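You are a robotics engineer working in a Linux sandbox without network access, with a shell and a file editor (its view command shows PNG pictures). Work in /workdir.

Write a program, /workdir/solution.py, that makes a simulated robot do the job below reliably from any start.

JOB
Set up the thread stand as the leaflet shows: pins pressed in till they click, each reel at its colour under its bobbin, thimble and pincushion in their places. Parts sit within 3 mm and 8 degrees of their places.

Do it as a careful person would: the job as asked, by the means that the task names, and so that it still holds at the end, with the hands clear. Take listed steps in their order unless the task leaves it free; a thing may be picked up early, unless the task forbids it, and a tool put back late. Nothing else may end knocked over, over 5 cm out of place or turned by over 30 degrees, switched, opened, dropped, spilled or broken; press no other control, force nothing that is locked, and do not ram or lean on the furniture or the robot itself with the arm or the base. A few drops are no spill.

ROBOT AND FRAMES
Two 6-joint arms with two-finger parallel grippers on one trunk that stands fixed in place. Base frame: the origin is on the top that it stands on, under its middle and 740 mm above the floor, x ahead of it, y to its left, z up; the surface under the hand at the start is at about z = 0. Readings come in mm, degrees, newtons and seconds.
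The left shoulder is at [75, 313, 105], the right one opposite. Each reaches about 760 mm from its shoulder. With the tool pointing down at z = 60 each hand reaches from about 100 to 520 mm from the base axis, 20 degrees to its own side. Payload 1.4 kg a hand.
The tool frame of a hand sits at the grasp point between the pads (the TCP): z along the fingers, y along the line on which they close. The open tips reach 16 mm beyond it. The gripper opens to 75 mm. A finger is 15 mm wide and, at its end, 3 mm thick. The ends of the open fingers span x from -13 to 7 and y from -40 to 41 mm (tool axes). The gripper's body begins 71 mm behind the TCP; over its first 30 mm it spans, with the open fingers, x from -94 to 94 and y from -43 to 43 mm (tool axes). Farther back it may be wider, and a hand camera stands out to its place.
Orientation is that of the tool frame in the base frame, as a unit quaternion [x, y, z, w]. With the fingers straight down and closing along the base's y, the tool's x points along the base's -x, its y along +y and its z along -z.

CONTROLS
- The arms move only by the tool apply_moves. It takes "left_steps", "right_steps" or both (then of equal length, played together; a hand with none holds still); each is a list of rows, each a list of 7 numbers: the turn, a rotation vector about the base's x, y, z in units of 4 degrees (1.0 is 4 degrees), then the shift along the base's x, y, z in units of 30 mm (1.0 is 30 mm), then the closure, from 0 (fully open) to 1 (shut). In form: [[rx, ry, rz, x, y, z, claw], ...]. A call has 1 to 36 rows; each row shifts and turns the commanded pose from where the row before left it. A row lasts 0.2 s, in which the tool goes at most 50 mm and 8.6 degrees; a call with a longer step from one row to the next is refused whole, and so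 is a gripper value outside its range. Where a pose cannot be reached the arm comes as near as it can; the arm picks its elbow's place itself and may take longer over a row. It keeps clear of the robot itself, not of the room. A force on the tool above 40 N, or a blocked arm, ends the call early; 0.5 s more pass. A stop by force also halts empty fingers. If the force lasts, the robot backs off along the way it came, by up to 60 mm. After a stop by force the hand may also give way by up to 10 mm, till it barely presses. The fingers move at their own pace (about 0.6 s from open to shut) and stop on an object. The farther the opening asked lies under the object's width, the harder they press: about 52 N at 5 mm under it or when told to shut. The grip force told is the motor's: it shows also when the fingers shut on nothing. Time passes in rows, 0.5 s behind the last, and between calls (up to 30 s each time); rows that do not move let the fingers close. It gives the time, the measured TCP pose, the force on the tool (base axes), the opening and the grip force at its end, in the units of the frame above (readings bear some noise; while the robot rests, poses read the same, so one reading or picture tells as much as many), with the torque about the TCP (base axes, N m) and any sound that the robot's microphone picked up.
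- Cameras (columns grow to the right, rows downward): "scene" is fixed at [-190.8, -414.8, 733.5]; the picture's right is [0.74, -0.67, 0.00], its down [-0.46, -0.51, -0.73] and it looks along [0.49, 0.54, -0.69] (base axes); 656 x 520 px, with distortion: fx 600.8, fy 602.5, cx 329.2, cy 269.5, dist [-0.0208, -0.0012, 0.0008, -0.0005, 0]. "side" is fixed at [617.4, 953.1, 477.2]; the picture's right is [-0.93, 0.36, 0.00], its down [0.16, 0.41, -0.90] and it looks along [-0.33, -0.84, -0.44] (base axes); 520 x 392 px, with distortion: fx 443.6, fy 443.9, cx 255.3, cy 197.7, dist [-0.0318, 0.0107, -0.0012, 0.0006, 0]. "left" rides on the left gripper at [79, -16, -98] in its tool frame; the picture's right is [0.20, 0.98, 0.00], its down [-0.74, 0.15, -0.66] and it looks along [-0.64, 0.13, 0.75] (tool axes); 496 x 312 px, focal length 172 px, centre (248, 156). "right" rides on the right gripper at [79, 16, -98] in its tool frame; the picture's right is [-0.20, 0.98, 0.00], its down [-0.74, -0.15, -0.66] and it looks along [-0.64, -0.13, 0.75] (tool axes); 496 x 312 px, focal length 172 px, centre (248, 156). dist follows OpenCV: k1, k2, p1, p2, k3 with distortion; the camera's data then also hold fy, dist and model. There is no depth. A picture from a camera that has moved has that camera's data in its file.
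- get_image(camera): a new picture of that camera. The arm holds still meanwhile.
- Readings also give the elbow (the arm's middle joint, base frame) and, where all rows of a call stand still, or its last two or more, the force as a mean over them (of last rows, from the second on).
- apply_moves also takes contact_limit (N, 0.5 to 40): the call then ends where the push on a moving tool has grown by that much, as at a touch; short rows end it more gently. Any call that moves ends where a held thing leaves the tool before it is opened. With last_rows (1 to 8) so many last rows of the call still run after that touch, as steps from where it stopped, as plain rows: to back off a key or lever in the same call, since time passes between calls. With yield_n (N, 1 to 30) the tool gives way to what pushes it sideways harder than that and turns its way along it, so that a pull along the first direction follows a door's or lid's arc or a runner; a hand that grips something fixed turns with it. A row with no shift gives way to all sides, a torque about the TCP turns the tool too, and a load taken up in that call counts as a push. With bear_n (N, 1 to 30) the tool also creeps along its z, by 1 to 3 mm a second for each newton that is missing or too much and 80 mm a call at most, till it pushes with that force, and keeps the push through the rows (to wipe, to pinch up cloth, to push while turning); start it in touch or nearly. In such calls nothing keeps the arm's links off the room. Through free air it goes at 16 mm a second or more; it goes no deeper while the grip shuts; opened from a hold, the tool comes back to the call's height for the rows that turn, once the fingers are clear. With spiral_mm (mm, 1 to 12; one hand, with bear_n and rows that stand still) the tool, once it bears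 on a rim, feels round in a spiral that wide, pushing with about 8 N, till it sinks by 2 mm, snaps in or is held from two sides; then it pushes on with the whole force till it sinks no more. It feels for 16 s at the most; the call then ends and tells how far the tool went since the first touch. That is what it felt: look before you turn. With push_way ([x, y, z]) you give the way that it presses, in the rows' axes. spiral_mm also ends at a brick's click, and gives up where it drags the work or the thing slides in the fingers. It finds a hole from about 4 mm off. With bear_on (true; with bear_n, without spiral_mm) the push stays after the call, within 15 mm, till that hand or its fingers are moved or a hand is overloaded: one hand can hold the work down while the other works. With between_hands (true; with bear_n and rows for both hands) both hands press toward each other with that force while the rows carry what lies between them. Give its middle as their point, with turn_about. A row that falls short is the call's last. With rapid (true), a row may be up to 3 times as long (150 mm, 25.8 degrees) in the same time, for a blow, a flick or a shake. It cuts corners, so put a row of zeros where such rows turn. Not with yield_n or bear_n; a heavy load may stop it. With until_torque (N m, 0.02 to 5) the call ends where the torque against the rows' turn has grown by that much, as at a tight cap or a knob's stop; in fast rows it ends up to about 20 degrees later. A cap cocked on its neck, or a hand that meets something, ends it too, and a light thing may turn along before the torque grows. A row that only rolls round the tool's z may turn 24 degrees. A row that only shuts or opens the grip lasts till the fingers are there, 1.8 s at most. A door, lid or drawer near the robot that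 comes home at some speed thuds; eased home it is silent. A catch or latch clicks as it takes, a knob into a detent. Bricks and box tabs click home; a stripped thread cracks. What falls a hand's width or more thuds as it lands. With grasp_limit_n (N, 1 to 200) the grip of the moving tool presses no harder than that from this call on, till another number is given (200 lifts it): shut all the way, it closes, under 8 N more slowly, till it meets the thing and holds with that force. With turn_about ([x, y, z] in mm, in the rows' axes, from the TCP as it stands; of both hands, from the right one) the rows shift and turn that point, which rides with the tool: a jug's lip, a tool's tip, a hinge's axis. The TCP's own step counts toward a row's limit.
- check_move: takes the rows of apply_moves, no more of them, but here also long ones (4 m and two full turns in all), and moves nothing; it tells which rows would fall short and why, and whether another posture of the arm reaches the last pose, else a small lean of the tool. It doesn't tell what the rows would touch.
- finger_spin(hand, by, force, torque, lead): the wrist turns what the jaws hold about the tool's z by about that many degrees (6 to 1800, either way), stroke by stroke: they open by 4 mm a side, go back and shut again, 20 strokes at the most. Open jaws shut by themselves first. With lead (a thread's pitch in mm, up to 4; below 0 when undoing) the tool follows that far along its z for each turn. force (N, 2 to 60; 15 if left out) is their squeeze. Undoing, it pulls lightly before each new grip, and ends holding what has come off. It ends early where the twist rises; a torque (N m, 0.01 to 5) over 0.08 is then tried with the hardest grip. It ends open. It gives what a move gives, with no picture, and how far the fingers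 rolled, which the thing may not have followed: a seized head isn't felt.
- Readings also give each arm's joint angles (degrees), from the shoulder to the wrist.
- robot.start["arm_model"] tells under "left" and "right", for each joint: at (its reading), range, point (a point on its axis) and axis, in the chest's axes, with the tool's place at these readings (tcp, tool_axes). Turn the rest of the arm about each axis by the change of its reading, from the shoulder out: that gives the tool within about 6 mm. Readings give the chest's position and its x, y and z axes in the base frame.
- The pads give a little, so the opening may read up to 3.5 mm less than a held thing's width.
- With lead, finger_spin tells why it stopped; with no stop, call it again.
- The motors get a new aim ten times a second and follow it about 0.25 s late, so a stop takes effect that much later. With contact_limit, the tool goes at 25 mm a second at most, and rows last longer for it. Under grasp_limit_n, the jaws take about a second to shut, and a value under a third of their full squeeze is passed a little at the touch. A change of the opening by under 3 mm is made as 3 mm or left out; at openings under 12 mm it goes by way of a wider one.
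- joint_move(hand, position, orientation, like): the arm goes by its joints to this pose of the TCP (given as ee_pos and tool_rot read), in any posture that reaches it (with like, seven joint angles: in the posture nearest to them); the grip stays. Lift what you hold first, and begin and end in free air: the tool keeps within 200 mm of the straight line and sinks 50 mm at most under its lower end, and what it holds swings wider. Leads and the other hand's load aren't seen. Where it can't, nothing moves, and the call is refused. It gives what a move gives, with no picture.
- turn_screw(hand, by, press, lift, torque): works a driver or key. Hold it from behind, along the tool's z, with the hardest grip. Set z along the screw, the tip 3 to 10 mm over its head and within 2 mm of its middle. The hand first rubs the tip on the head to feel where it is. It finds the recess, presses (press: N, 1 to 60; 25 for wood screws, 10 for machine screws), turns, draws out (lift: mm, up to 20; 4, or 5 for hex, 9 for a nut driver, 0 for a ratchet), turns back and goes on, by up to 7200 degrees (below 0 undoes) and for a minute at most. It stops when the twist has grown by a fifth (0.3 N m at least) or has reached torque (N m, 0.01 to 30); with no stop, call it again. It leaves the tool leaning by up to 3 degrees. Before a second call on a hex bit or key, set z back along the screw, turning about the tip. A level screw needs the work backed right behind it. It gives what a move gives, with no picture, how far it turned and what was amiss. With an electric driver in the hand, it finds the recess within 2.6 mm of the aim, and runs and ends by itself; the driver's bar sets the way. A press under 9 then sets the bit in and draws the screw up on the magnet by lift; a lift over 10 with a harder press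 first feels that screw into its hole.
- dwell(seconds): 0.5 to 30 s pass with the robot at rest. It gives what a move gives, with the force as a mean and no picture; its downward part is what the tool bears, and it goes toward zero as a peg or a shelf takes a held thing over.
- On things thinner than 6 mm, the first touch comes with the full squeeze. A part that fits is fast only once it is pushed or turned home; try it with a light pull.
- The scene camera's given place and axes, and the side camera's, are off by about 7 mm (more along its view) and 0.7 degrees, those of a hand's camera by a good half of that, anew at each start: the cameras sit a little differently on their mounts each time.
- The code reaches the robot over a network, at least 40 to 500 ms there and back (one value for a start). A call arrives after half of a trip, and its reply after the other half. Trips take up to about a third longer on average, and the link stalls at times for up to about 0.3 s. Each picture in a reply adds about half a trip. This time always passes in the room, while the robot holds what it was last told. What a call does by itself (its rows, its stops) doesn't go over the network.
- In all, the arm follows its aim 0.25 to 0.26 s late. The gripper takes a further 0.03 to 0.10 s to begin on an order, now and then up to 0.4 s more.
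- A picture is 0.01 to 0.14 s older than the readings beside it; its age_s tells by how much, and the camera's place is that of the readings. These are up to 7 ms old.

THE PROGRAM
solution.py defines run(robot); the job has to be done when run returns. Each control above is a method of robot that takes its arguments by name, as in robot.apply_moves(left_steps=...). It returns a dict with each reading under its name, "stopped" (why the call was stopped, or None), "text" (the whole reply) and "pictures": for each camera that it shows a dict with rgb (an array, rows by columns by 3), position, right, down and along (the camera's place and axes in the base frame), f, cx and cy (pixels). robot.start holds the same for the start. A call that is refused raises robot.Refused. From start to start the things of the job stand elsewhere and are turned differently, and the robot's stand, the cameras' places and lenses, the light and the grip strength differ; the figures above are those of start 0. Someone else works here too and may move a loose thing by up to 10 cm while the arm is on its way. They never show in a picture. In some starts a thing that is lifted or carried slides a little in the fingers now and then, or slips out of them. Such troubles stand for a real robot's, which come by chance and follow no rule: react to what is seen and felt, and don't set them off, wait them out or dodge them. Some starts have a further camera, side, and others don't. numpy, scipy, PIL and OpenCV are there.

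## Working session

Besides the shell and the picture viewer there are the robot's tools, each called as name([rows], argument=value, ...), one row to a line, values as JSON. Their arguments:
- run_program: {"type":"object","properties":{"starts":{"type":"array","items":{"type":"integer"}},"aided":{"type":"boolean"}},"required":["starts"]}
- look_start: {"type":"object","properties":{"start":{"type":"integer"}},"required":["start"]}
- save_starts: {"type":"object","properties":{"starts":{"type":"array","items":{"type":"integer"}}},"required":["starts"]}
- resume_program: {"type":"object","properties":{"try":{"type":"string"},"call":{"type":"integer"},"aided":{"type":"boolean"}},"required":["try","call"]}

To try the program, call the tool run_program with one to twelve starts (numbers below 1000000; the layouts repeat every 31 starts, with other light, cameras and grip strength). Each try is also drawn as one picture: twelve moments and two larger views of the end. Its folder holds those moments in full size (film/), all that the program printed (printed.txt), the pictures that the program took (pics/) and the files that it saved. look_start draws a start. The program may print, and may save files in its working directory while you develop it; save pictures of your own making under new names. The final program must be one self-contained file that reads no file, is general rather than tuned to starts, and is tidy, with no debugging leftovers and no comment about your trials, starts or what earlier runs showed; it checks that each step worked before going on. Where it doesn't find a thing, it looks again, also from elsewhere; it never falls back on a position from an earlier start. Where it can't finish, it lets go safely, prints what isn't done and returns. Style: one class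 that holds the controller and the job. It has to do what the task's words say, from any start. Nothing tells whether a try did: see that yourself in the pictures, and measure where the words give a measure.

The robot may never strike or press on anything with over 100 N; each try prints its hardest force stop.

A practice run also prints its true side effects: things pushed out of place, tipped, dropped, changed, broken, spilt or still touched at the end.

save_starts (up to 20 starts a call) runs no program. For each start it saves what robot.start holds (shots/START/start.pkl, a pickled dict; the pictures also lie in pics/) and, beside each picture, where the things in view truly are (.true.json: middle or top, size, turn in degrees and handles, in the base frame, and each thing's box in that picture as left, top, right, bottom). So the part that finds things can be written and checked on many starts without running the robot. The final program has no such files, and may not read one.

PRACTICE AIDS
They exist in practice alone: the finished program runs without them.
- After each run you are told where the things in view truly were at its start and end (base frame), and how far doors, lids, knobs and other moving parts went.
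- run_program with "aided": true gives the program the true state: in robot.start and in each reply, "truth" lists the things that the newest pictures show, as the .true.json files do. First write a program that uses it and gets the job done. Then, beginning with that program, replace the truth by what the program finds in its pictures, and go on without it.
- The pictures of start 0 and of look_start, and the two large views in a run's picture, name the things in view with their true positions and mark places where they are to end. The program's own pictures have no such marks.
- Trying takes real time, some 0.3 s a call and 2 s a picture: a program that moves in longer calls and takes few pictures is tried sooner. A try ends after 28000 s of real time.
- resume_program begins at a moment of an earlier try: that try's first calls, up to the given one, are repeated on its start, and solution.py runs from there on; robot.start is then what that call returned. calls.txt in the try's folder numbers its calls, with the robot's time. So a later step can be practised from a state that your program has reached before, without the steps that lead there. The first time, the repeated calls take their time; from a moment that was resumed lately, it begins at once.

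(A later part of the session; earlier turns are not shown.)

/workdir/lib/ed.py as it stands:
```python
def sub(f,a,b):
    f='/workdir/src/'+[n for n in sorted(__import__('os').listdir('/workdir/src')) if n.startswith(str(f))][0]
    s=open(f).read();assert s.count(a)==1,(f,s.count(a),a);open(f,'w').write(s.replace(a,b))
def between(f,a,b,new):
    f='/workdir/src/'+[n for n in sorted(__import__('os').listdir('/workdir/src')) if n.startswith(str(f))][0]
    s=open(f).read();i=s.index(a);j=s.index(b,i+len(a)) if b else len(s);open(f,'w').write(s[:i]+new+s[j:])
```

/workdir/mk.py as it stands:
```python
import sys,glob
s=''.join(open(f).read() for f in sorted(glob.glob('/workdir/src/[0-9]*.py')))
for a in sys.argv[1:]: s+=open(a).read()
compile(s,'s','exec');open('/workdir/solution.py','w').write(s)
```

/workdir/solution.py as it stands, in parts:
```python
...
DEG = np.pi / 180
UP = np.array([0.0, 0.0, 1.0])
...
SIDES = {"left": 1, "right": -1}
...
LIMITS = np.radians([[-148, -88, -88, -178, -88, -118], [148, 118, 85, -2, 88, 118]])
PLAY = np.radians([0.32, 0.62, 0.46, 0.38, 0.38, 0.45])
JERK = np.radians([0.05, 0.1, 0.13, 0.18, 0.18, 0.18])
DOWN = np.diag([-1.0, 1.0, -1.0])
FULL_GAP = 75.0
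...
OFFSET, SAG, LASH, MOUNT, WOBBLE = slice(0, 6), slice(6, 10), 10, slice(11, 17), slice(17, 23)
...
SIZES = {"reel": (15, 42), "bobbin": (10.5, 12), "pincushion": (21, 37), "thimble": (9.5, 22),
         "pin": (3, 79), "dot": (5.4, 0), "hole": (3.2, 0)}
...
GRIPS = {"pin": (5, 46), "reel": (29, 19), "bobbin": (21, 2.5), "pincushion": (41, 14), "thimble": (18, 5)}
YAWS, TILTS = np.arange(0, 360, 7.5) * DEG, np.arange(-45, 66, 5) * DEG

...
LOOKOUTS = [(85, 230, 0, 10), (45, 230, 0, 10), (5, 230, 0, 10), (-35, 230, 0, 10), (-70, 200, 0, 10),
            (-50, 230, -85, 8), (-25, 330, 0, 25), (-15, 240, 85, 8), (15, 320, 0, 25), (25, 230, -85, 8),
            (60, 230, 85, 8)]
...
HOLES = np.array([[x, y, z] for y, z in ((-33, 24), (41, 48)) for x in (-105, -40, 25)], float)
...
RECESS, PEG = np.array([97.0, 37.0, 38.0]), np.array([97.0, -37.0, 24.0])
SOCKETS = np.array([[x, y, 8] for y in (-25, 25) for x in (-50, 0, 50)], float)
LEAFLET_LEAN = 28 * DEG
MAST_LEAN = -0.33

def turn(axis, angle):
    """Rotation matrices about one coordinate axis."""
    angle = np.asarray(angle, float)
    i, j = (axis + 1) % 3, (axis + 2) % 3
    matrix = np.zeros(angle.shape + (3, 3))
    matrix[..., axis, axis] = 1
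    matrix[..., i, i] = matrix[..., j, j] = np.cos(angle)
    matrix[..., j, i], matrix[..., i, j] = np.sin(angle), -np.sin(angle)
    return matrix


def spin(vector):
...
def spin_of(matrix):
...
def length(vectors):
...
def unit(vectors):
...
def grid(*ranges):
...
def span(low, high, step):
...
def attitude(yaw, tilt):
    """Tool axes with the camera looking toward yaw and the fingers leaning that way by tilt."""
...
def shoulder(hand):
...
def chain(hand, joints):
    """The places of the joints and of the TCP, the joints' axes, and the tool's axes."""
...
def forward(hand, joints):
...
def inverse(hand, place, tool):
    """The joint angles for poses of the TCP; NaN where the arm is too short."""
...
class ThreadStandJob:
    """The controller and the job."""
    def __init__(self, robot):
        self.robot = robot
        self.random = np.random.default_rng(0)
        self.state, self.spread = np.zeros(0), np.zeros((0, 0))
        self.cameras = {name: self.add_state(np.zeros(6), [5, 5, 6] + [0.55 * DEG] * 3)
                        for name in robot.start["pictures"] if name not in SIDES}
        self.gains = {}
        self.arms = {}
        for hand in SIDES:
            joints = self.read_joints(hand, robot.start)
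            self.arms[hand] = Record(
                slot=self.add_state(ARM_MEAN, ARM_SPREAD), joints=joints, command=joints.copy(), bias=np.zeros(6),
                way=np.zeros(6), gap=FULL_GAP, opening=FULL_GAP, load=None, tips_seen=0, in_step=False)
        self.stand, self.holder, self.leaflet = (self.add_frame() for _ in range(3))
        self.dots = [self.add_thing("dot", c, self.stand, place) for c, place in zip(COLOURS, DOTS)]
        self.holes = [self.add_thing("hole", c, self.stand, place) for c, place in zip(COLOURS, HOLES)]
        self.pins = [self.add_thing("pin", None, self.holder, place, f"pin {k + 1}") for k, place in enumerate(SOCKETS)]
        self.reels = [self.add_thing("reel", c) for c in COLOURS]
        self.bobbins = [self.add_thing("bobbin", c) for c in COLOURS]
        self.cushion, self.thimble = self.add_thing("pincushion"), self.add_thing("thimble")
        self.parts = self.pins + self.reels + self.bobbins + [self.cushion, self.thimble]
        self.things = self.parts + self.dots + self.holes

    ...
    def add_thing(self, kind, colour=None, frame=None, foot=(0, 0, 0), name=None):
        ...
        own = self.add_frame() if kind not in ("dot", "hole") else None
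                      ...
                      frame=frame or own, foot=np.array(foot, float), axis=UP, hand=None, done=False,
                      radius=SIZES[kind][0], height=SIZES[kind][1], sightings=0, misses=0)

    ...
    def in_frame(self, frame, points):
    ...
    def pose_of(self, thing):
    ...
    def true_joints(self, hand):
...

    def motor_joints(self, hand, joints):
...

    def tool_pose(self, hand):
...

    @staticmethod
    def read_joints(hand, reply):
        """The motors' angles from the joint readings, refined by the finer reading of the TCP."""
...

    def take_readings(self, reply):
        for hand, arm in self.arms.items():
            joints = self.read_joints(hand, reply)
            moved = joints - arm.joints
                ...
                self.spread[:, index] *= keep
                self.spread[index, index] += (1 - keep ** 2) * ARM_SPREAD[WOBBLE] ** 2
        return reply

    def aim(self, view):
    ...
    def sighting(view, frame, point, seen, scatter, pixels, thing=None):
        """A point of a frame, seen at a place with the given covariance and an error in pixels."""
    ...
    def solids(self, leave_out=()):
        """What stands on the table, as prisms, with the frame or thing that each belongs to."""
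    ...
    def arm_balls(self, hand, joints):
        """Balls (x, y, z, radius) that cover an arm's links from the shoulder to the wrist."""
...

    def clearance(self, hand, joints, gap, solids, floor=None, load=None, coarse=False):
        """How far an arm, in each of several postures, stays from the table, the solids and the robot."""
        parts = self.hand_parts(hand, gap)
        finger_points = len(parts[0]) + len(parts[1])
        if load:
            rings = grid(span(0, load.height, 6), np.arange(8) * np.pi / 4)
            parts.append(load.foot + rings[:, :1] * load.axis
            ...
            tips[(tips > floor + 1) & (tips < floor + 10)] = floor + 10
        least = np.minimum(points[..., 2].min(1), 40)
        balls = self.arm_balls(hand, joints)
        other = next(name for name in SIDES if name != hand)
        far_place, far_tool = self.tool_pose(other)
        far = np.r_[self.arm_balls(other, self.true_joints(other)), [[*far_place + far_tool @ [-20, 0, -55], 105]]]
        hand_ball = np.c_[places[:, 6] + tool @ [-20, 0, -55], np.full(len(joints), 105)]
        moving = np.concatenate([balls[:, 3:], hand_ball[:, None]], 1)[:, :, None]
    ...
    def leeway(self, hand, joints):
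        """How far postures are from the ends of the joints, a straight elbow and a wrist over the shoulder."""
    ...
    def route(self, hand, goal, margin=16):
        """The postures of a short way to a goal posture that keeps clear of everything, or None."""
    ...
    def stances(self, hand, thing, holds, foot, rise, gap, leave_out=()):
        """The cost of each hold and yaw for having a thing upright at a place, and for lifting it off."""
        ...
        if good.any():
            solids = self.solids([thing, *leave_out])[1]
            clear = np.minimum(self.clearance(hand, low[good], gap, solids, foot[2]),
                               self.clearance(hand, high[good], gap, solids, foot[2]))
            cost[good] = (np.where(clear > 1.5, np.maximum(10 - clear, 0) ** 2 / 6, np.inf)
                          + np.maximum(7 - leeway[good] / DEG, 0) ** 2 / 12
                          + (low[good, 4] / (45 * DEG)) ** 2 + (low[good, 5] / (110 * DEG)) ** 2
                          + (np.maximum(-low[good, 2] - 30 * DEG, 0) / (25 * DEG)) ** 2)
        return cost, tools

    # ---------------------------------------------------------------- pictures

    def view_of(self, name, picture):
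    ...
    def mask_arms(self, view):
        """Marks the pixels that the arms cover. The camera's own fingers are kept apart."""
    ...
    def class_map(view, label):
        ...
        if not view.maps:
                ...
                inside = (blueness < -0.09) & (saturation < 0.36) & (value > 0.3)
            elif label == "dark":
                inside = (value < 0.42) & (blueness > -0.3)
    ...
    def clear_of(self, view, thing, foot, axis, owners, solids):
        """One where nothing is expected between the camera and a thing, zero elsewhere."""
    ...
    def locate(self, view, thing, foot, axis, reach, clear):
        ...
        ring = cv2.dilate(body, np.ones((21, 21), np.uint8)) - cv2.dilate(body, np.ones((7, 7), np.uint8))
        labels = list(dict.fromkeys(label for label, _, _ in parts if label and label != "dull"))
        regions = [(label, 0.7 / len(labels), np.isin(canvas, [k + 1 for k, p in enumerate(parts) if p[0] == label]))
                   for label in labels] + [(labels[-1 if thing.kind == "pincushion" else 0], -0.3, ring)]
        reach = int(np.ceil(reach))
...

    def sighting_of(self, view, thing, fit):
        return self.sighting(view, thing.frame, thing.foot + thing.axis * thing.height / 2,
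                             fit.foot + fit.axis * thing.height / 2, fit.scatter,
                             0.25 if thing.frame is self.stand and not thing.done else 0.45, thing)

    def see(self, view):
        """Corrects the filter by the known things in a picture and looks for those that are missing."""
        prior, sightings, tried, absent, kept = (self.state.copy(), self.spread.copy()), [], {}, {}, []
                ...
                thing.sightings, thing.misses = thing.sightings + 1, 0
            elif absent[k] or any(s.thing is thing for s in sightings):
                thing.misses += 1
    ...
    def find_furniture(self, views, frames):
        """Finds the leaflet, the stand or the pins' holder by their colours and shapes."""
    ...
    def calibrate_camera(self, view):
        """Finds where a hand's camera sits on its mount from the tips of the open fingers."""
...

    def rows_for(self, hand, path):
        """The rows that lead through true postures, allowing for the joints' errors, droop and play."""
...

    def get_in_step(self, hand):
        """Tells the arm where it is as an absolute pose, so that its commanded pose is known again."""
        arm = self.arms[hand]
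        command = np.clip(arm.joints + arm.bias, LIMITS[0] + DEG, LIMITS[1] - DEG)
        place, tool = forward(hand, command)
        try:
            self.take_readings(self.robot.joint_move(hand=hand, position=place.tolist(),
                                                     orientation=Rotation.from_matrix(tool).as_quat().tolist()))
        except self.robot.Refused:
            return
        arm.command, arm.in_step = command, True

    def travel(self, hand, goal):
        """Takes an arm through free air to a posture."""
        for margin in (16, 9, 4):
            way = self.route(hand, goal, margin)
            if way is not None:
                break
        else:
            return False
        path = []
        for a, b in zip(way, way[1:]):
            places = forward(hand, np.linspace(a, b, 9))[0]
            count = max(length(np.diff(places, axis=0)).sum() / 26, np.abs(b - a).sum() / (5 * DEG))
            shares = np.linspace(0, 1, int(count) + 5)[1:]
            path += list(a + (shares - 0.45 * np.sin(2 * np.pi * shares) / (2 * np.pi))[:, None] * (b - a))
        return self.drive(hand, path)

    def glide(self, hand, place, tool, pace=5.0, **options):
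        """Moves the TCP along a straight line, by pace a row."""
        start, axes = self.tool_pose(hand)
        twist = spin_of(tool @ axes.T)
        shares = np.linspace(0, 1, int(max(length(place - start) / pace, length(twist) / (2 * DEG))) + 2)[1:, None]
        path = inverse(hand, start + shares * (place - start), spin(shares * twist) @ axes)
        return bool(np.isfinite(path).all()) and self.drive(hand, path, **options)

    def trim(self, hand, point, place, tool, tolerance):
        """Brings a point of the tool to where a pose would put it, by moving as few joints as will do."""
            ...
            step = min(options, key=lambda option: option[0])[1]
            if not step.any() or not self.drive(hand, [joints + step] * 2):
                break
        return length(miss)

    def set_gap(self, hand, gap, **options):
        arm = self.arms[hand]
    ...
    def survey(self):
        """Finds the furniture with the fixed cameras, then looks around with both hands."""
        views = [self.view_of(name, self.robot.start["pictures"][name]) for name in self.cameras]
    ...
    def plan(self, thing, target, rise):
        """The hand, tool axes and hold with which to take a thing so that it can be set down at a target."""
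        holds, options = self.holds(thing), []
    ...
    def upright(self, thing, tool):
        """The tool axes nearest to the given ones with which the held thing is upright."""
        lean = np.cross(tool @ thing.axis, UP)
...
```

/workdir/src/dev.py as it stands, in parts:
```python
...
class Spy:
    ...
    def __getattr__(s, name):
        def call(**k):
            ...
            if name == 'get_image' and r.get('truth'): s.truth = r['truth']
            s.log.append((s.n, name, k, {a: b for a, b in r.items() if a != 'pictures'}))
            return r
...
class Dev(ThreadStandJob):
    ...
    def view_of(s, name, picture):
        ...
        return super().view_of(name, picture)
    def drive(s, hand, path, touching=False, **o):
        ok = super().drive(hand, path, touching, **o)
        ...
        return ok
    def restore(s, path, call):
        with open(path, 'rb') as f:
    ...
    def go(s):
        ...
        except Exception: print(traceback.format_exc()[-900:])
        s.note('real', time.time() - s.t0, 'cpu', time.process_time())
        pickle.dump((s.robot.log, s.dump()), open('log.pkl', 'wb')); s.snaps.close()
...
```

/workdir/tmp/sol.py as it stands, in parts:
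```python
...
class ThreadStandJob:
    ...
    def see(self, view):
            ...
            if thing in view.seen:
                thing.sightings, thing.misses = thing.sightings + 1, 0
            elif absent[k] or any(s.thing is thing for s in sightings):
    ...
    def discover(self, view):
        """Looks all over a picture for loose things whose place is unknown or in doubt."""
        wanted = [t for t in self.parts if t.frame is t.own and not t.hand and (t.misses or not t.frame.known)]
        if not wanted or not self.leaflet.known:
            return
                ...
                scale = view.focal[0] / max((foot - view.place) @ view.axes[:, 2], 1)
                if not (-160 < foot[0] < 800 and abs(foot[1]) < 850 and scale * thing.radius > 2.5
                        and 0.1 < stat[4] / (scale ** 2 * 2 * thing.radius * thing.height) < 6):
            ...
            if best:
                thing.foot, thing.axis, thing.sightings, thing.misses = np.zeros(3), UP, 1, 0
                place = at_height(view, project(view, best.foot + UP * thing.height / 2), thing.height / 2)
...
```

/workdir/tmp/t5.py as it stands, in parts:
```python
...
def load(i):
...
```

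View /workdir/tmp/a.png

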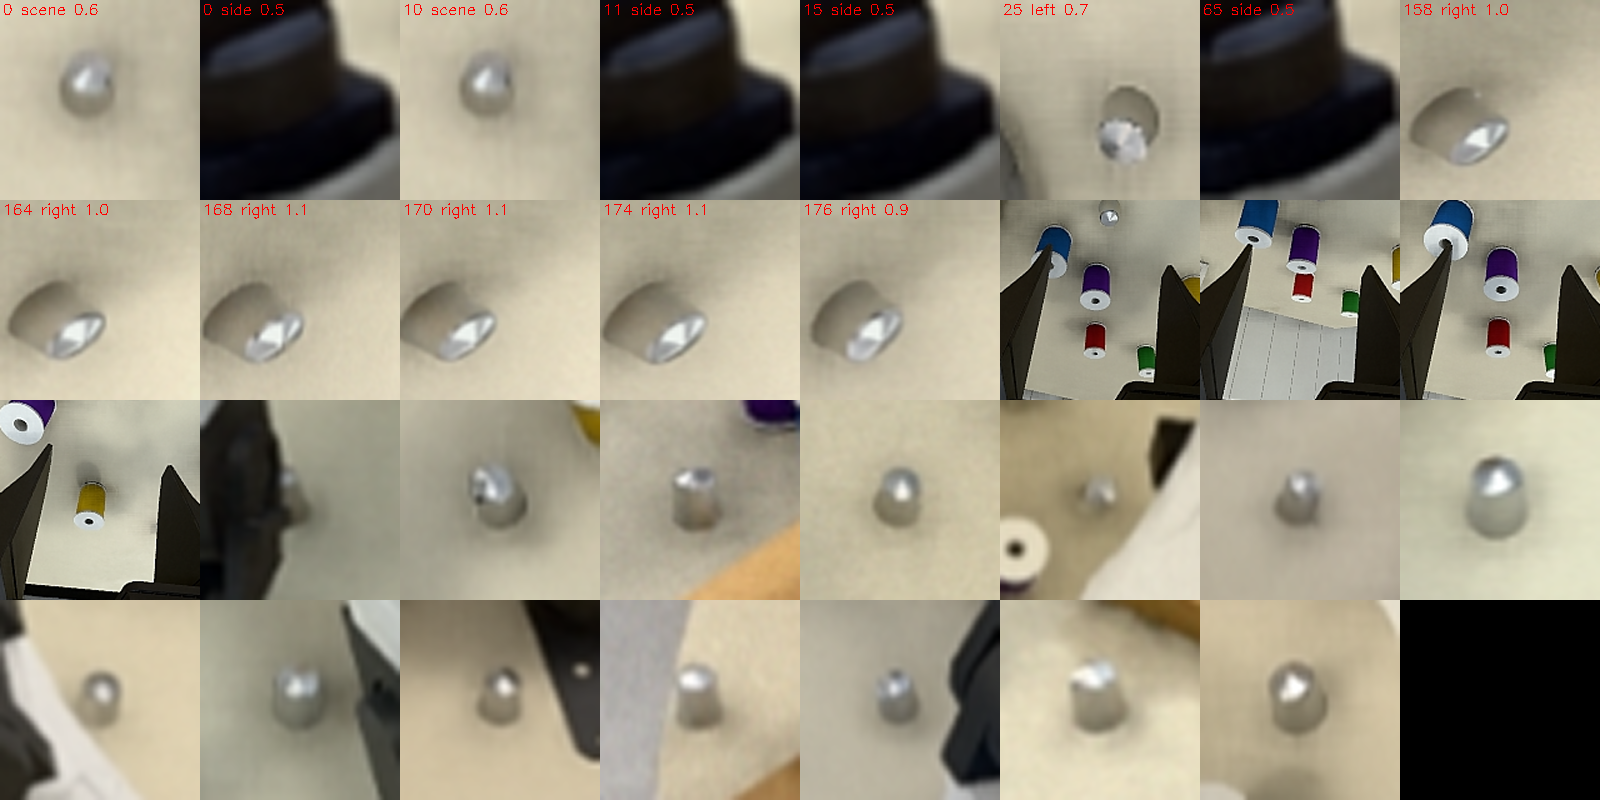

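```bash
cd /workdir
cat > tmp/ed1.py <<'E'
from ed import *
sub(0,'DOWN = np.diag','STIFFNESS = np.array([80, 80, 80, 10, 10, 10.0])\nPARKED = {hand: np.radians([75 * side, -33, 20, -10, 0, 0]) for hand, side in SIDES.items()}\nDOWN = np.diag')
sub(0,'''SOCKETS =''','''SOCKETS =''')
sub(0,'LEAFLET_LEAN = 28','''
# How a thing goes on: its foot's height over the surface when seated, how far over that it enters,
# and how far off the middle it still finds its way.
FITS = {"pin": (-14, 14, 1.3), "reel": (1.5, 63.5, 2.2), "bobbin": (43.5, 21.5, 1.9), "pincushion": (0, 10, 1.4),
        "thimble": (0, 14, 2.2)}
LEAFLET_LEAN = 28''')
sub(1,'height=SIZES[kind][1], sightings=0, misses=0)','height=SIZES[kind][1], sightings=0, misses=0, tried=[])')
sub(1,'        self.gains = {}\n','        self.gains, self.heard = {}, ""\n')
sub(1,'''    def take_readings(self, reply):
''','''    def take_readings(self, reply):
        self.reply, self.heard = reply, self.heard + str(reply.get("heard", ""))
''')
sub(1,'''ARM_SPREAD[WOBBLE] ** 2
        return reply
''','''ARM_SPREAD[WOBBLE] ** 2
''')
# room
between(2,'    def clearance(','        parts = self.hand_parts','''    def clearance(self, hand, joints, gap, solids, floor=None, load=None, coarse=False):
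        """How far an arm, in each of several postures, stays from the table, the solids and the robot.

        The fingertips may come close to a floor; the other arm counts as parked when one is given.
        """
''')
sub(2,'''        least = np.minimum(points[..., 2].min(1), 40)
''','''        least = np.minimum(points[..., 2].min(1) - min(floor or 0, 0), 40)
''')
sub(2,'''        far_place, far_tool = self.tool_pose(other)
        far = np.r_[self.arm_balls(other, self.true_joints(other)), [[*far_place + far_tool @ [-20, 0, -55], 105]]]
''','''        far_joints = self.true_joints(other) if floor is None else PARKED[other]
        far_place, far_tool = forward(other, far_joints)
        far = np.r_[self.arm_balls(other, far_joints), [[*far_place + far_tool @ [-20, 0, -55], 105]]]
''')
sub(2,'''            solids = self.solids([thing, *leave_out])[1]
            clear = np.minimum(self.clearance(hand, low[good], gap, solids, foot[2]),
                               self.clearance(hand, high[good], gap, solids, foot[2]))
''','''            owners, solids = self.solids([thing, *leave_out])
            clear = np.minimum(self.clearance(hand, low[good], gap, solids, foot[2]),
                               self.clearance(hand, high[good], gap, solids, foot[2]))
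            if min(length(foot[:2]), length((foot - shoulder(hand))[:2])) < 260:
                body = solids[[owner is None for owner in owners]]
                for joints in (low[good], high[good]):
                    room = self.clearance(hand, self.motor_joints(hand, joints), gap, body, -100)
                    clear = np.minimum(clear, room - 3)
''')
sub(2,'''(25 * DEG)) ** 2)
        return cost, tools''','''(25 * DEG)) ** 2)
        for used, tool, place in thing.tried:
            if used == hand and length(place - foot) < 15:
                cost += 8 * np.exp(-((tools - tool) ** 2).sum((-1, -2)) / 0.3)
        return cost, tools''')
# vision
sub(3,'''            elif label == "dark":''','''            elif label in ("dull", "odd"):
                inside = (np.maximum(self.class_map(view, "table"), self.class_map(view, "wood")) > 0) ^ (label == "odd")
            elif label == "dark":''')
sub(3,'''    @staticmethod
    def class_map(view, label):''','''    def class_map(self, view, label):''')
sub(3,'''if label and label != "dull"))''','''if label))''')
sub(3,'''[(labels[-1 if thing.kind == "pincushion" else 0], -0.3, ring)]''','''[({"pincushion": "red", "thimble": "odd"}.get(thing.kind, labels[0]), -0.3, ring)]''')
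between(3,'    def sighting_of(','    def see(','''    def sighting_of(self, view, thing, fit):
        play = 2.5 if thing.done and thing.kind != "pin" else 0.0
        return self.sighting(view, thing.frame, thing.foot + thing.axis * thing.height / 2,
                             fit.foot + fit.axis * thing.height / 2, fit.scatter + np.eye(3) * play ** 2,
                             0.45 if thing.own else 0.25, thing)

''')
sub(3,'def see(self, view):','def see(self, view, sought=None):')
sub(3,'elif absent[k] or any(','elif absent[k] or thing is sought or any(')
between(4,'    def rows_for(','    def get_in_step(','''    def rows_for(self, hand, path, push):
        """The rows that lead through true postures, allowing for the joints' errors, droop and play.

        A push (N) for each row leads the motors on so far that the tool presses straight down with it.
        """
        arm, path = self.arms[hand], np.asarray(path)
        places, axes, _ = chain(hand, path)
        levers = np.cross(axes, places[:, 6:] - places[:, :6])[..., 2] / 1000
        motors = self.motor_joints(hand, path) - np.reshape(push, (-1, 1)) * levers / STIFFNESS
        commands, reached, way = [arm.command], arm.joints.copy(), np.zeros(6)
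        for target in motors:
            moving = np.abs(target - reached) > 0.07 * DEG
            way, reached = np.where(moving, np.sign(target - reached), way), np.where(moving, target, reached)
            lead = np.where(moving, PLAY * way, np.clip(commands[-1] - target - arm.bias, -PLAY, PLAY))
            commands.append(np.clip(target + arm.bias + lead, LIMITS[0] + 0.5 * DEG, LIMITS[1] - 0.5 * DEG))
        places, tools = forward(hand, np.array(commands))
        turns, shifts = spin_of(tools[1:] @ np.swapaxes(tools[:-1], 1, 2)), np.diff(places, axis=0)
        rows = np.c_[turns / (4 * DEG), shifts / 30, np.full(len(shifts), 1 - arm.opening / FULL_GAP)]
        return rows, np.array(commands[1:]), way

    def drive(self, hand, path, touching=False, push=0.0):
        """Leads an arm through true postures, one a row."""
        arm = self.arms[hand]
        rows, commands, way = self.rows_for(hand, path, push)
        for first in range(0, len(rows), 36):
            arm.in_step = False
            self.take_readings(self.robot.apply_moves(**{f"{hand}_steps": rows[first:first + 36].tolist()}))
            require(not self.reply["stopped"], f"the {hand} arm was stopped")
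            require("out of reach" not in self.reply["text"], f"the {hand} arm fell short")
            arm.command, arm.in_step = commands[first:first + 36][-1], True
            require(not arm.load or self.has(hand, arm.load), "it left the fingers")
        if not touching:
            arm.bias = arm.bias + 0.5 * np.abs(way) * np.clip(arm.command - arm.joints - PLAY * way - arm.bias,
                                                              -1.5 * DEG, 1.5 * DEG)

    def has(self, hand, thing):
        return self.arms[hand].gap > 0.4 * GRIPS[thing.kind][0]

''')
between(4,'    def get_in_step(','    def trim(','''    def get_in_step(self, hand):
        """Tells the arm where it is as an absolute pose, so that its commanded pose is known again."""
        arm = self.arms[hand]
        arm.command = arm.joints
        if not arm.in_step:
            command = np.clip(arm.joints + arm.bias, LIMITS[0] + DEG, LIMITS[1] - DEG)
            place, tool = forward(hand, command)
            self.take_readings(self.robot.joint_move(hand=hand, position=place.tolist(),
                                                     orientation=Rotation.from_matrix(tool).as_quat().tolist()))
            arm.command, arm.in_step = command, True

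    def travel(self, hand, goal):
        """Takes an arm through free air to a posture."""
        require(np.isfinite(goal).all(), "it is out of reach")
        way = next((way for margin in (16, 16, 9, 4) for way in [self.route(hand, goal, margin)] if way is not None),
                   None)
        require(way is not None, f"the {hand} arm finds no clear way")
        path = []
        for a, b in zip(way, way[1:]):
            places = forward(hand, np.linspace(a, b, 9))[0]
            count = max(length(np.diff(places, axis=0)).sum() / 26, np.abs(b - a).sum() / (5 * DEG))
            shares = np.linspace(0, 1, int(count) + 5)[1:]
            path += list(a + (shares - 0.45 * np.sin(2 * np.pi * shares) / (2 * np.pi))[:, None] * (b - a))
        self.drive(hand, path)

    def glide(self, hand, place, tool, pace=5.0, touching=False):
        """Moves the TCP along a straight line, by pace a row."""
        start, axes = self.tool_pose(hand)
        twist = spin_of(tool @ axes.T)
        shares = np.linspace(0, 1, int(max(length(place - start) / pace, length(twist) / (2 * DEG))) + 2)[1:, None]
        path = inverse(hand, start + shares * (place - start), spin(shares * twist) @ axes)
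        require(np.isfinite(path).all(), "it is out of reach")
        self.drive(hand, path, touching)

''')
sub(4,'''        arm.command = arm.joints
        if not arm.in_step:
''','''        if not arm.in_step:
            arm.command = arm.joints
''')
sub(4,'''            if not step.any() or not self.drive(hand, [joints + step] * 2):
                break
''','''            if not step.any():
                break
            self.drive(hand, [joints + step] * 2)
''')
between(4,'    def set_gap(',None,'''    def set_gap(self, hand, gap):
        arm = self.arms[hand]
        arm.opening = float(np.clip(gap, 0, FULL_GAP))
        rows = [[0] * 6 + [1 - arm.opening / FULL_GAP]] * 3
        self.take_readings(self.robot.apply_moves(**{f"{hand}_steps": rows}))

    def look(self, name, sought=None):
        """Takes a picture and learns from it."""
        view = self.view_of(name, self.robot.get_image(camera=name)["pictures"][name])
        arm = self.arms.get(name)
        if arm and arm.tips_seen < 3 and arm.gap > 60 and not arm.load:
            self.calibrate_camera(view)
            self.mask_arms(view)
        if arm and arm.load:
            self.see_load(view, arm.load)
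        self.see(view, sought)
        return view

''')
sub(0,'def turn(axis','''def require(condition, trouble):
    """Breaks off the step in hand unless a check holds."""
    if not condition:
        raise RuntimeError(trouble)


def turn(axis''')
E
PYTHONPATH=lib python tmp/ed1.py
cat > src/5_job.py <<'E'
    # ---------------------------------------------------------------- finding everything

    def park(self, hand):
        if np.abs(self.true_joints(hand) - PARKED[hand]).max() > 6 * DEG:
            self.travel(hand, PARKED[hand])

    def fixed_views(self):
        return [self.view_of(name, self.robot.get_image(camera=name)["pictures"][name]) for name in self.cameras]

    def survey(self):
        """Finds the furniture with the fixed cameras, then looks around with both hands."""
        views = [self.view_of(name, self.robot.start["pictures"][name]) for name in self.cameras]
        for hand in SIDES:
            self.get_in_step(hand)
            self.look(hand)
            start = self.true_joints(hand)
            self.drive(hand, np.linspace(start, start - [0, 22 * DEG, 0, 0, 0, 0], 9)[1:])
            self.travel(hand, PARKED[hand] * [0, 1, 1, 1, 1, 1])
        views += self.fixed_views()
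        for hand in SIDES:
            self.park(hand)
        views += self.fixed_views()
        self.find_furniture(views, [self.stand, self.leaflet])
        for view in views[::-1]:
            self.see(view)
        for view in views:
            self.aim(view)
        self.find_furniture(views, [self.holder])
        self.look_around()

    def look_around(self, sought=None):
        """Looks over the table with both hands and the fixed cameras, or until a sought thing is seen."""
        for hand in SIDES:
            self.park(hand)
        for name in self.cameras:
            if sought in self.look(name).seen:
                return
        for hand, side in SIDES.items():
            self.arms[hand].opening = FULL_GAP
            for bearing, out, yaw, tilt in LOOKOUTS:
                if sought in self.look_from(hand, bearing * side * DEG, out, yaw * side * DEG, tilt * DEG):
                    return
            self.park(hand)
        for name in self.cameras:
            self.look(name)

    def look_from(self, hand, bearing, out, yaw, tilt):
        """Looks from high over the table, if the hand can get there, and gives the things seen."""
        for height in (185, 170, 155):
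            place = shoulder(hand) + [out * np.cos(bearing), out * np.sin(bearing), height]
            joints = inverse(hand, place, attitude(bearing + yaw, tilt))
            if self.leeway(hand, joints) > 2 * DEG:
                if self.clearance(hand, joints[None], FULL_GAP, self.solids()[1]) > 25:
                    if not self.attempt(self.travel, hand, joints):
                        return self.look(hand).seen
                break
        return []

    # ---------------------------------------------------------------- taking

    def see_load(self, view, thing):
        """Measures how the held thing sits in the fingers, also after it has slid in them."""
        place, tool = view.tool
        into_room, room = np.kron(np.eye(2), tool.T), self.solids()
        foot, axis, slack = place + tool @ thing.grip.foot, tool @ thing.grip.axis, thing.grip.slack
        clear = self.clear_of(view, thing, foot, axis, *room)
        best = self.fit(view, thing, foot, axis, clear, np.diag(slack) @ into_room, place)
        support = best.support if best else 0
        if support < 0.8 * thing.grip.support:
            slack, needed = np.array([3, 0.6, 3, DEG, 5 * DEG, DEG]), max(support + 0.1, 0.4)
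            for x, z, angle in grid([-4, 0, 4], span(-4, 12, 4), span(-24, 24, 12) * DEG):
                twist = tool @ turn(1, angle)
                fit = self.fit(view, thing, place + tool @ [x, 0, z] + twist @ thing.grip.foot, twist @ thing.grip.axis,
                               clear, np.diag(slack) @ into_room, place)
                if fit and fit.support - 0.004 * np.hypot(x, z) - 0.1 * abs(angle) > needed:
                    best, needed = fit, fit.support - 0.004 * np.hypot(x, z) - 0.1 * abs(angle)
            if best and best.support > support:
                thing.grip = Record(foot=(best.foot - place) @ tool, axis=best.axis @ tool, slack=GRIP_SLACK * 2,
                                    support=best.support)
                self.note("slid", thing.foot, thing.axis, thing.grip.foot, thing.grip.axis, support, best.support)
        self.note("load", best and (best.amounts, best.support))
        if best and best.support > 0.3:
            thing.foot, thing.axis = (best.foot - place) @ tool, best.axis @ tool

    @staticmethod
    def lift(thing):
        """How far over its grip the hand stays while it travels."""
        return max(thing.height - GRIPS[thing.kind][1] + 12, 52 - GRIPS[thing.kind][1])

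    def plan(self, thing, foot, target, rise):
        """The hand, tool axes and hold with which to take a thing so that it can be set down at a target."""
        holds, options = self.holds(thing), []
        gap = GRIPS[thing.kind][0] + 16
        for hand in SIDES:
            take, tools = self.stances(hand, thing, holds, foot, self.lift(thing), gap)
            if np.isfinite(take).any():
                give = self.stances(hand, thing, holds, target, rise, gap - 4, self.beneath(thing, target))[0]
                cost = take + (give.min(1) + ((TILTS - 10 * DEG) / (25 * DEG)) ** 2)[:, None]
                i, j = np.unravel_index(cost.argmin(), cost.shape)
                options.append(Record(cost=cost[i, j], hand=hand, tool=tools[i, j], hold=holds[1][i], gap=gap))
        return min(options, key=lambda option: option.cost, default=Record(cost=np.inf))

    def beneath(self, thing, target):
        """The seated parts that a thing goes onto."""
        return [part for part in self.parts if part.done and length((self.pose_of(part)[0] - target)[:2]) < 10]

    def take(self, thing, plan):
        """Picks a thing up. Returns without it if it stands elsewhere than was planned for."""
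        hand, tool, arm, planned = plan.hand, plan.tool, self.arms[plan.hand], self.pose_of(thing)[0]

        def above(rise):
            return self.pose_of(thing)[0] - tool @ plan.hold + rise * UP

        self.park(next(name for name in SIDES if name != hand))
        thing.tried.append((hand, tool, planned))
        arm.opening = plan.gap
        self.travel(hand, inverse(hand, above(self.lift(thing)), tool))
        seen = thing in self.look(hand, thing).seen
        if seen and length(self.pose_of(thing)[0] - planned) > 6:
            thing.tried.pop()
            return
        require(seen or not thing.misses > 1, "it is not where it was seen")
        near = thing.height - GRIPS[thing.kind][1] + 6
        for rise in (near, 0, 0, 0):
            self.glide(hand, above(rise), tool)
            self.trim(hand, plan.hold, above(rise), tool, 1.2)
            seen |= thing in self.look(hand, thing).seen
            off = above(rise) - self.tool_pose(hand)[0]
            self.note("take", rise, thing.misses, off)
            require(seen and thing.misses < 3, "it is not where it was seen")
            require(length(off) < 6, "it has been moved")
            if rise == 0 and length(off) < 1.6:
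                break
        self.set_gap(hand, 0)
        self.note("shut", arm.gap)
        require(abs(arm.gap + 1 - GRIPS[thing.kind][0]) < 2.5, "the fingers missed it")
        (foot, axis), (place, tool) = self.pose_of(thing), self.tool_pose(hand)
        thing.hand, thing.done, arm.load = hand, False, thing
        thing.foot, thing.axis = (foot - place) @ tool * [1, 0, 1], unit(axis @ tool * [1, 0, 1])
        thing.grip = Record(foot=thing.foot, axis=thing.axis, slack=GRIP_SLACK, support=0.6)
        self.glide(hand, place + self.lift(thing) * UP, tool, 4)
        self.look(hand)
        thing.tried.pop()

    # ---------------------------------------------------------------- placing

    def upright(self, thing, tool):
        """The tool axes nearest to the given ones with which the held thing is upright."""
        lean = np.cross(tool @ thing.axis, UP)
        return spin(unit(lean) * np.arctan2(length(lean), (tool @ thing.axis)[2])) @ tool

    def offset(self, thing, seat):
        """Where a thing's foot is, counted from its seat."""
        return self.pose_of(thing)[0] - self.in_frame(seat.frame, seat.point)

    def carry(self, thing, seat):
        """Takes the held thing to over its seat, and gives the tool's axes there."""
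        hand, target, rise = thing.hand, self.in_frame(seat.frame, seat.point), seat.entry + 14
        holds = self.upright(thing, self.tool_pose(hand)[1])[None], thing.foot[None]
        cost, tools = self.stances(hand, thing, holds, target, rise, self.arms[hand].gap + 12,
                                   self.beneath(thing, target))
        require(np.isfinite(cost).any(), "the hand has no room at its place")
        tool = tools[0, cost.argmin()]
        thing.tried.append((hand, tool, target))
        self.note("carry", cost.min(), tool[:, 0], tool[:, 2])
        self.travel(hand, inverse(hand, target + rise * UP - tool @ thing.foot, tool))
        self.look(hand)
        return tool

    def move_foot(self, thing, seat, offset, tool, touching=False):
        """Brings the held thing, upright, to an offset from its seat."""
        tool = self.upright(thing, tool)
        place = self.in_frame(seat.frame, seat.point) + offset - tool @ thing.foot
        self.glide(thing.hand, place, tool, 2.5 if length(offset - self.offset(thing, seat)) < 20 else 5, touching)
        if not touching:
            self.trim(thing.hand, thing.foot, place, tool, 0.35 * seat.play + 0.15)
        return self.offset(thing, seat)

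    def press(self, hand, force):
        self.drive(hand, [self.true_joints(hand)] * 6, True, force * np.array([0.25, 0.5, 0.75, 1, 1, 1]))

    def enter(self, thing, seat, tool):
        """Dabs for the seat's opening, each time where it is likeliest to be. Gives where the thing went in."""
        hand, spots = thing.hand, grid(span(-6, 6, 0.4), span(-6, 6, 0.4), [0])
        chance = np.exp(-0.5 * (length(spots) / 1.0) ** 2) + 0.03 * np.exp(-0.5 * (length(spots) / 3) ** 2)

        def finds(places):
            return 0.92 / (1 + (length(places[..., None, :] - spots) / seat.play) ** 6)

        for _ in range(14):
            aim = spots[np.argmax(finds(spots) @ chance)]
            for _ in range(4):
                self.move_foot(thing, seat, aim + (seat.entry + 3.5) * UP, tool)
                view = self.look(hand)
                off = self.offset(thing, seat)
                self.note("hover", aim, off, self.pose_of(thing)[1] / DEG, [t.name for t in view.seen if t.frame is seat.frame].__len__())
                if length((off - aim)[:2]) < 0.45 * seat.play + 0.2:
                    break
            reached = self.move_foot(thing, seat, aim + (seat.entry - 6.5) * UP, tool, True)
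            if thing.kind == "pin" and reached[2] > seat.entry - 3:
                self.press(hand, 6)
                reached = self.offset(thing, seat)
            self.note("dab", reached, self.reply[f"{hand}_ft_force"])
            if reached[2] < seat.entry - 3:
                return reached * [1, 1, 0]
            chance *= 1 - finds(reached * [1, 1, 0])
            self.move_foot(thing, seat, reached * [1, 1, 0] + (seat.entry + 4) * UP, tool, True)
        require(False, "it does not go in")

    def put(self, thing, seat):
        """Seats the held thing and lets go of it."""
        hand, tool = thing.hand, self.carry(thing, seat)
        self.heard = ""
        aim = self.enter(thing, seat, tool) if seat.entry else np.zeros(3)
        reached = self.move_foot(thing, seat, aim - 0.5 * UP, tool, True)
        self.note("down", reached, self.reply[f"{hand}_ft_force"], self.heard)
        if thing.kind == "pin":
            for force in (10, 16, 24, 32):
                if "snap" not in self.heard:
                    self.press(hand, force)
                    self.note("press", force, self.offset(thing, seat), self.reply[f"{hand}_ft_force"], self.heard)
            self.drive(hand, [self.true_joints(hand)] * 4, True, force * np.array([0.3, 0.1, 0, 0]) * (force > 10))
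            require("snap" in self.heard, "it does not click")
        else:
            require(reached[2] < max(3.5, seat.entry - 12), "it does not go down")
        self.note("seated", self.offset(thing, seat), self.tool_pose(hand)[1][:, 0], self.state[self.stand.slot][2] / DEG)
        self.let_go(thing, seat)

    def let_go(self, thing, seat):
        hand, arm = thing.hand, self.arms[thing.hand]
        thing.hand, arm.load = None, None
        thing.frame, thing.foot, thing.axis, thing.misses = seat.frame, seat.point, UP, 0
        thing.done = seat.frame is self.stand
        self.set_gap(hand, arm.gap + 13)
        place, tool = self.tool_pose(hand)
        self.glide(hand, place + max(seat.entry + 14, self.lift(thing)) * UP, tool, 6)
        self.note("placed", thing.name, thing in self.look(hand).seen, thing.misses)

E
cat > src/6_work.py <<'E'
    # ---------------------------------------------------------------- the job

    def seat_at(self, kind, surface):
        rise, entry, play = FITS[kind]
        return Record(frame=self.stand, point=surface + rise * UP, entry=entry, play=play)

    def attempt(self, step, *arguments):
        """Runs a step. If it breaks off, brings the hands into a safe state and gives the trouble."""
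        try:
            return step(*arguments)
        except (RuntimeError, self.robot.Refused) as trouble:
            self.note("TROUBLE", str(trouble)[:200], self.reply["stopped"], self.heard)
            for hand in SIDES:
                try:
                    self.recover(hand)
                except (RuntimeError, self.robot.Refused) as more:
                    self.note("MORE", str(more)[:200])
            return str(trouble)

    def recover(self, hand):
        """Takes stock of what a hand holds and raises it clear."""
        arm = self.arms[hand]
        self.get_in_step(hand)
        if arm.load and not self.has(hand, arm.load):
            arm.load.hand, arm.load.frame, arm.load.own.known, arm.load = None, arm.load.own, False, None
        if not arm.load and arm.opening == 0:
            self.set_gap(hand, arm.gap + 16)
        place, tool = self.tool_pose(hand)
        clear = self.clearance(hand, self.true_joints(hand)[None], arm.gap, self.solids()[1], None, arm.load)
        if clear < 10 or place[2] < 60:
            self.glide(hand, place + 40 * UP, tool, touching=True)

    def fetch(self, choices, seat):
        """Picks up whichever of some things is handiest, by a hold that suits the seat."""
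        choices = [thing for thing in choices if thing.frame.known and thing.misses < 2] or choices[:1]
        if not choices[0].frame.known or choices[0].misses > 1:
            self.look_around(choices[0])
            require(choices[0].frame.known, "it is not to be seen")
        plans = []
        for thing in choices:
            plans.append(self.plan(thing, self.pose_of(thing)[0], self.in_frame(seat.frame, seat.point), seat.entry + 14))
            if plans[-1].cost < 1:
                break
        plan, thing = min(zip(plans, choices), key=lambda pair: pair[0].cost)
        require(np.isfinite(plan.cost), "no hand can take it to its place")
        self.note("plan", thing.name, plan.cost, plan.hand, plan.tool[:, 2], self.pose_of(thing)[0])
        self.take(thing, plan)

    def install(self, choices, seat):
        """Brings one of some things to a seat."""
        if not any(thing.hand for thing in choices):
            self.fetch(choices, seat)
        for thing in choices:
            if thing.hand:
                self.put(thing, seat)

    def work(self):
        self.survey()
        steps = [(self.pins, self.seat_at("pin", hole)) for hole in HOLES]
        steps += [([thing], self.seat_at(thing.kind, hole))
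                  for things in (self.reels, self.bobbins) for thing, hole in zip(things, HOLES)]
        steps += [([self.cushion], self.seat_at("pincushion", RECESS)), ([self.thimble], self.seat_at("thimble", PEG))]
        for things, seat in steps:
            choices, trouble = [thing for thing in things if not thing.done], None
            for _ in range(4):
                trouble = self.attempt(self.install, choices, seat)
                if any(thing.done for thing in choices):
                    break
            else:
                print(f"Not done: {choices[0].name}: {trouble}")
                if any(thing.hand for thing in choices):
                    return
        for hand in SIDES:
            self.park(hand)

    def note(self, *words):
        pass


def run(robot):
    ThreadStandJob(robot).work()
E
PYTHONPATH=lib python - <<'E'
from ed import *
sub(0,'YAWS, TILTS =','GRIP_SLACK = np.array([0.8, 0.6, 0.8, DEG, 1.5 * DEG, DEG])\nYAWS, TILTS =')
s=open('/workdir/src/dev.py').read()
i=s.index('    def drive(');j=s.index('    def restore')
s=s[:i]+s[j:]
s=s.replace("s.note('real', time.time() - s.t0, 'cpu', time.process_time())","s.note('real', time.time() - s.t0, 'cpu', time.process_time(), 'MB', __import__('resource').getrusage(0).ru_maxrss // 1000)")
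open('/workdir/src/dev.py','w').write(s)
E
grep -n "self.reply = " src/*.py; python mk.py src/dev.py; python -m pyflakes solution.py 2>/dev/null | head; python tmp/t1.py 1 2 3 4 5 6 7
```

```text
1 stand [7. 2.] 0 pin 9 leaf [558. 140.  -2.] n 13 [] [0, 0] [15, 5, 5, 0] 5.8 0.7
2 stand [7. 2.] -1 pin 11 leaf [494. 212. -12.] n 13 [] [1, 0] [22, 12, 4, 1] 4.4 0.9
3 stand [-3.  4.] 1 pin 7 leaf [482. 262.  -4.] n 14 [] [1, 1] [9, 11, 11, 0] 4.6 0.9
4 stand [ 11. -24.] 0 pin 23 leaf [516.  52.  -8.] n 11 [('red bobbin', 569)] [1, 1] [12, 6, 4, 1] 4.8 1.1
5 stand [-1. 17.] -2 pin 18 leaf [492.  14. -51.] n 9 [('yellow bobbin', 693), ('blue bobbin', 479), ('the thimble', 73)] [1, 0] [13, 2, 6, 0] 4.7 0.9
6 stand [11. -5.] 0 pin 17 leaf [478.  60.   1.] n 14 [] [1, 0] [14, 13, 3, 2] 4.6 0.9
7 stand [-3. 23.] 1 pin 23 leaf [550.  40.  -7.] n 13 [] [1, 1] [19, 12, 11, 0] 4.0 0.8
```

```bash
cd /workdir && PYTHONPATH=lib python - <<'E'
from ed import *
sub(3,'thing.sightings, thing.misses = thing.sightings + 1, 0','thing.sightings, thing.misses = thing.sightings + (view.name in SIDES), 0')
sub(3,'''        wanted = [t for t in self.parts if t.frame is t.own and not t.hand and (t.misses or not t.frame.known)]
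''','''        wanted = [t for t in self.parts if t.frame is t.own and not t.hand and t not in view.seen
                  and (t.misses or not t.frame.known or view.name in SIDES and t.sightings < 2)]
''')
sub(3,'if not (-160 < foot[0] < 800 and abs(foot[1]) < 850 and scale * thing.radius > 2.5','if not (foot[0] > -60 and min(length(foot - shoulder(h)) for h in SIDES) < 700 and scale * thing.radius > 2.5')
sub(3,'np.zeros(3), UP, 1, 0','np.zeros(3), UP, int(view.name in SIDES), 0')
E
grep -n "thing in view.seen\|in self.look\|not in view.seen\|in leave_out" src/*.py | head -20; python - <<'E'
from types import SimpleNamespace as R
import numpy as np
a=R(name='a',x=np.zeros(3));b=R(name='b',x=np.zeros(3));print(a in [b,a], None in [a])
E
python mk.py src/dev.py
```

```text
src/2_room.py:23:            if thing.frame.known and not thing.hand and thing not in leave_out:
src/3_vision.py:251:            if thing in view.seen:
src/3_vision.py:259:        wanted = [t for t in self.parts if t.frame is t.own and not t.hand and t not in view.seen
src/5_job.py:36:            if sought in self.look(name).seen:
src/5_job.py:41:                if sought in self.look_from(hand, bearing * side * DEG, out, yaw * side * DEG, tilt * DEG):
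src/5_job.py:118:        seen = thing in self.look(hand, thing).seen
src/5_job.py:127:            seen |= thing in self.look(hand, thing).seen
src/5_job.py:237:        self.note("placed", thing.name, thing in self.look(hand).seen, thing.misses)
True False
```

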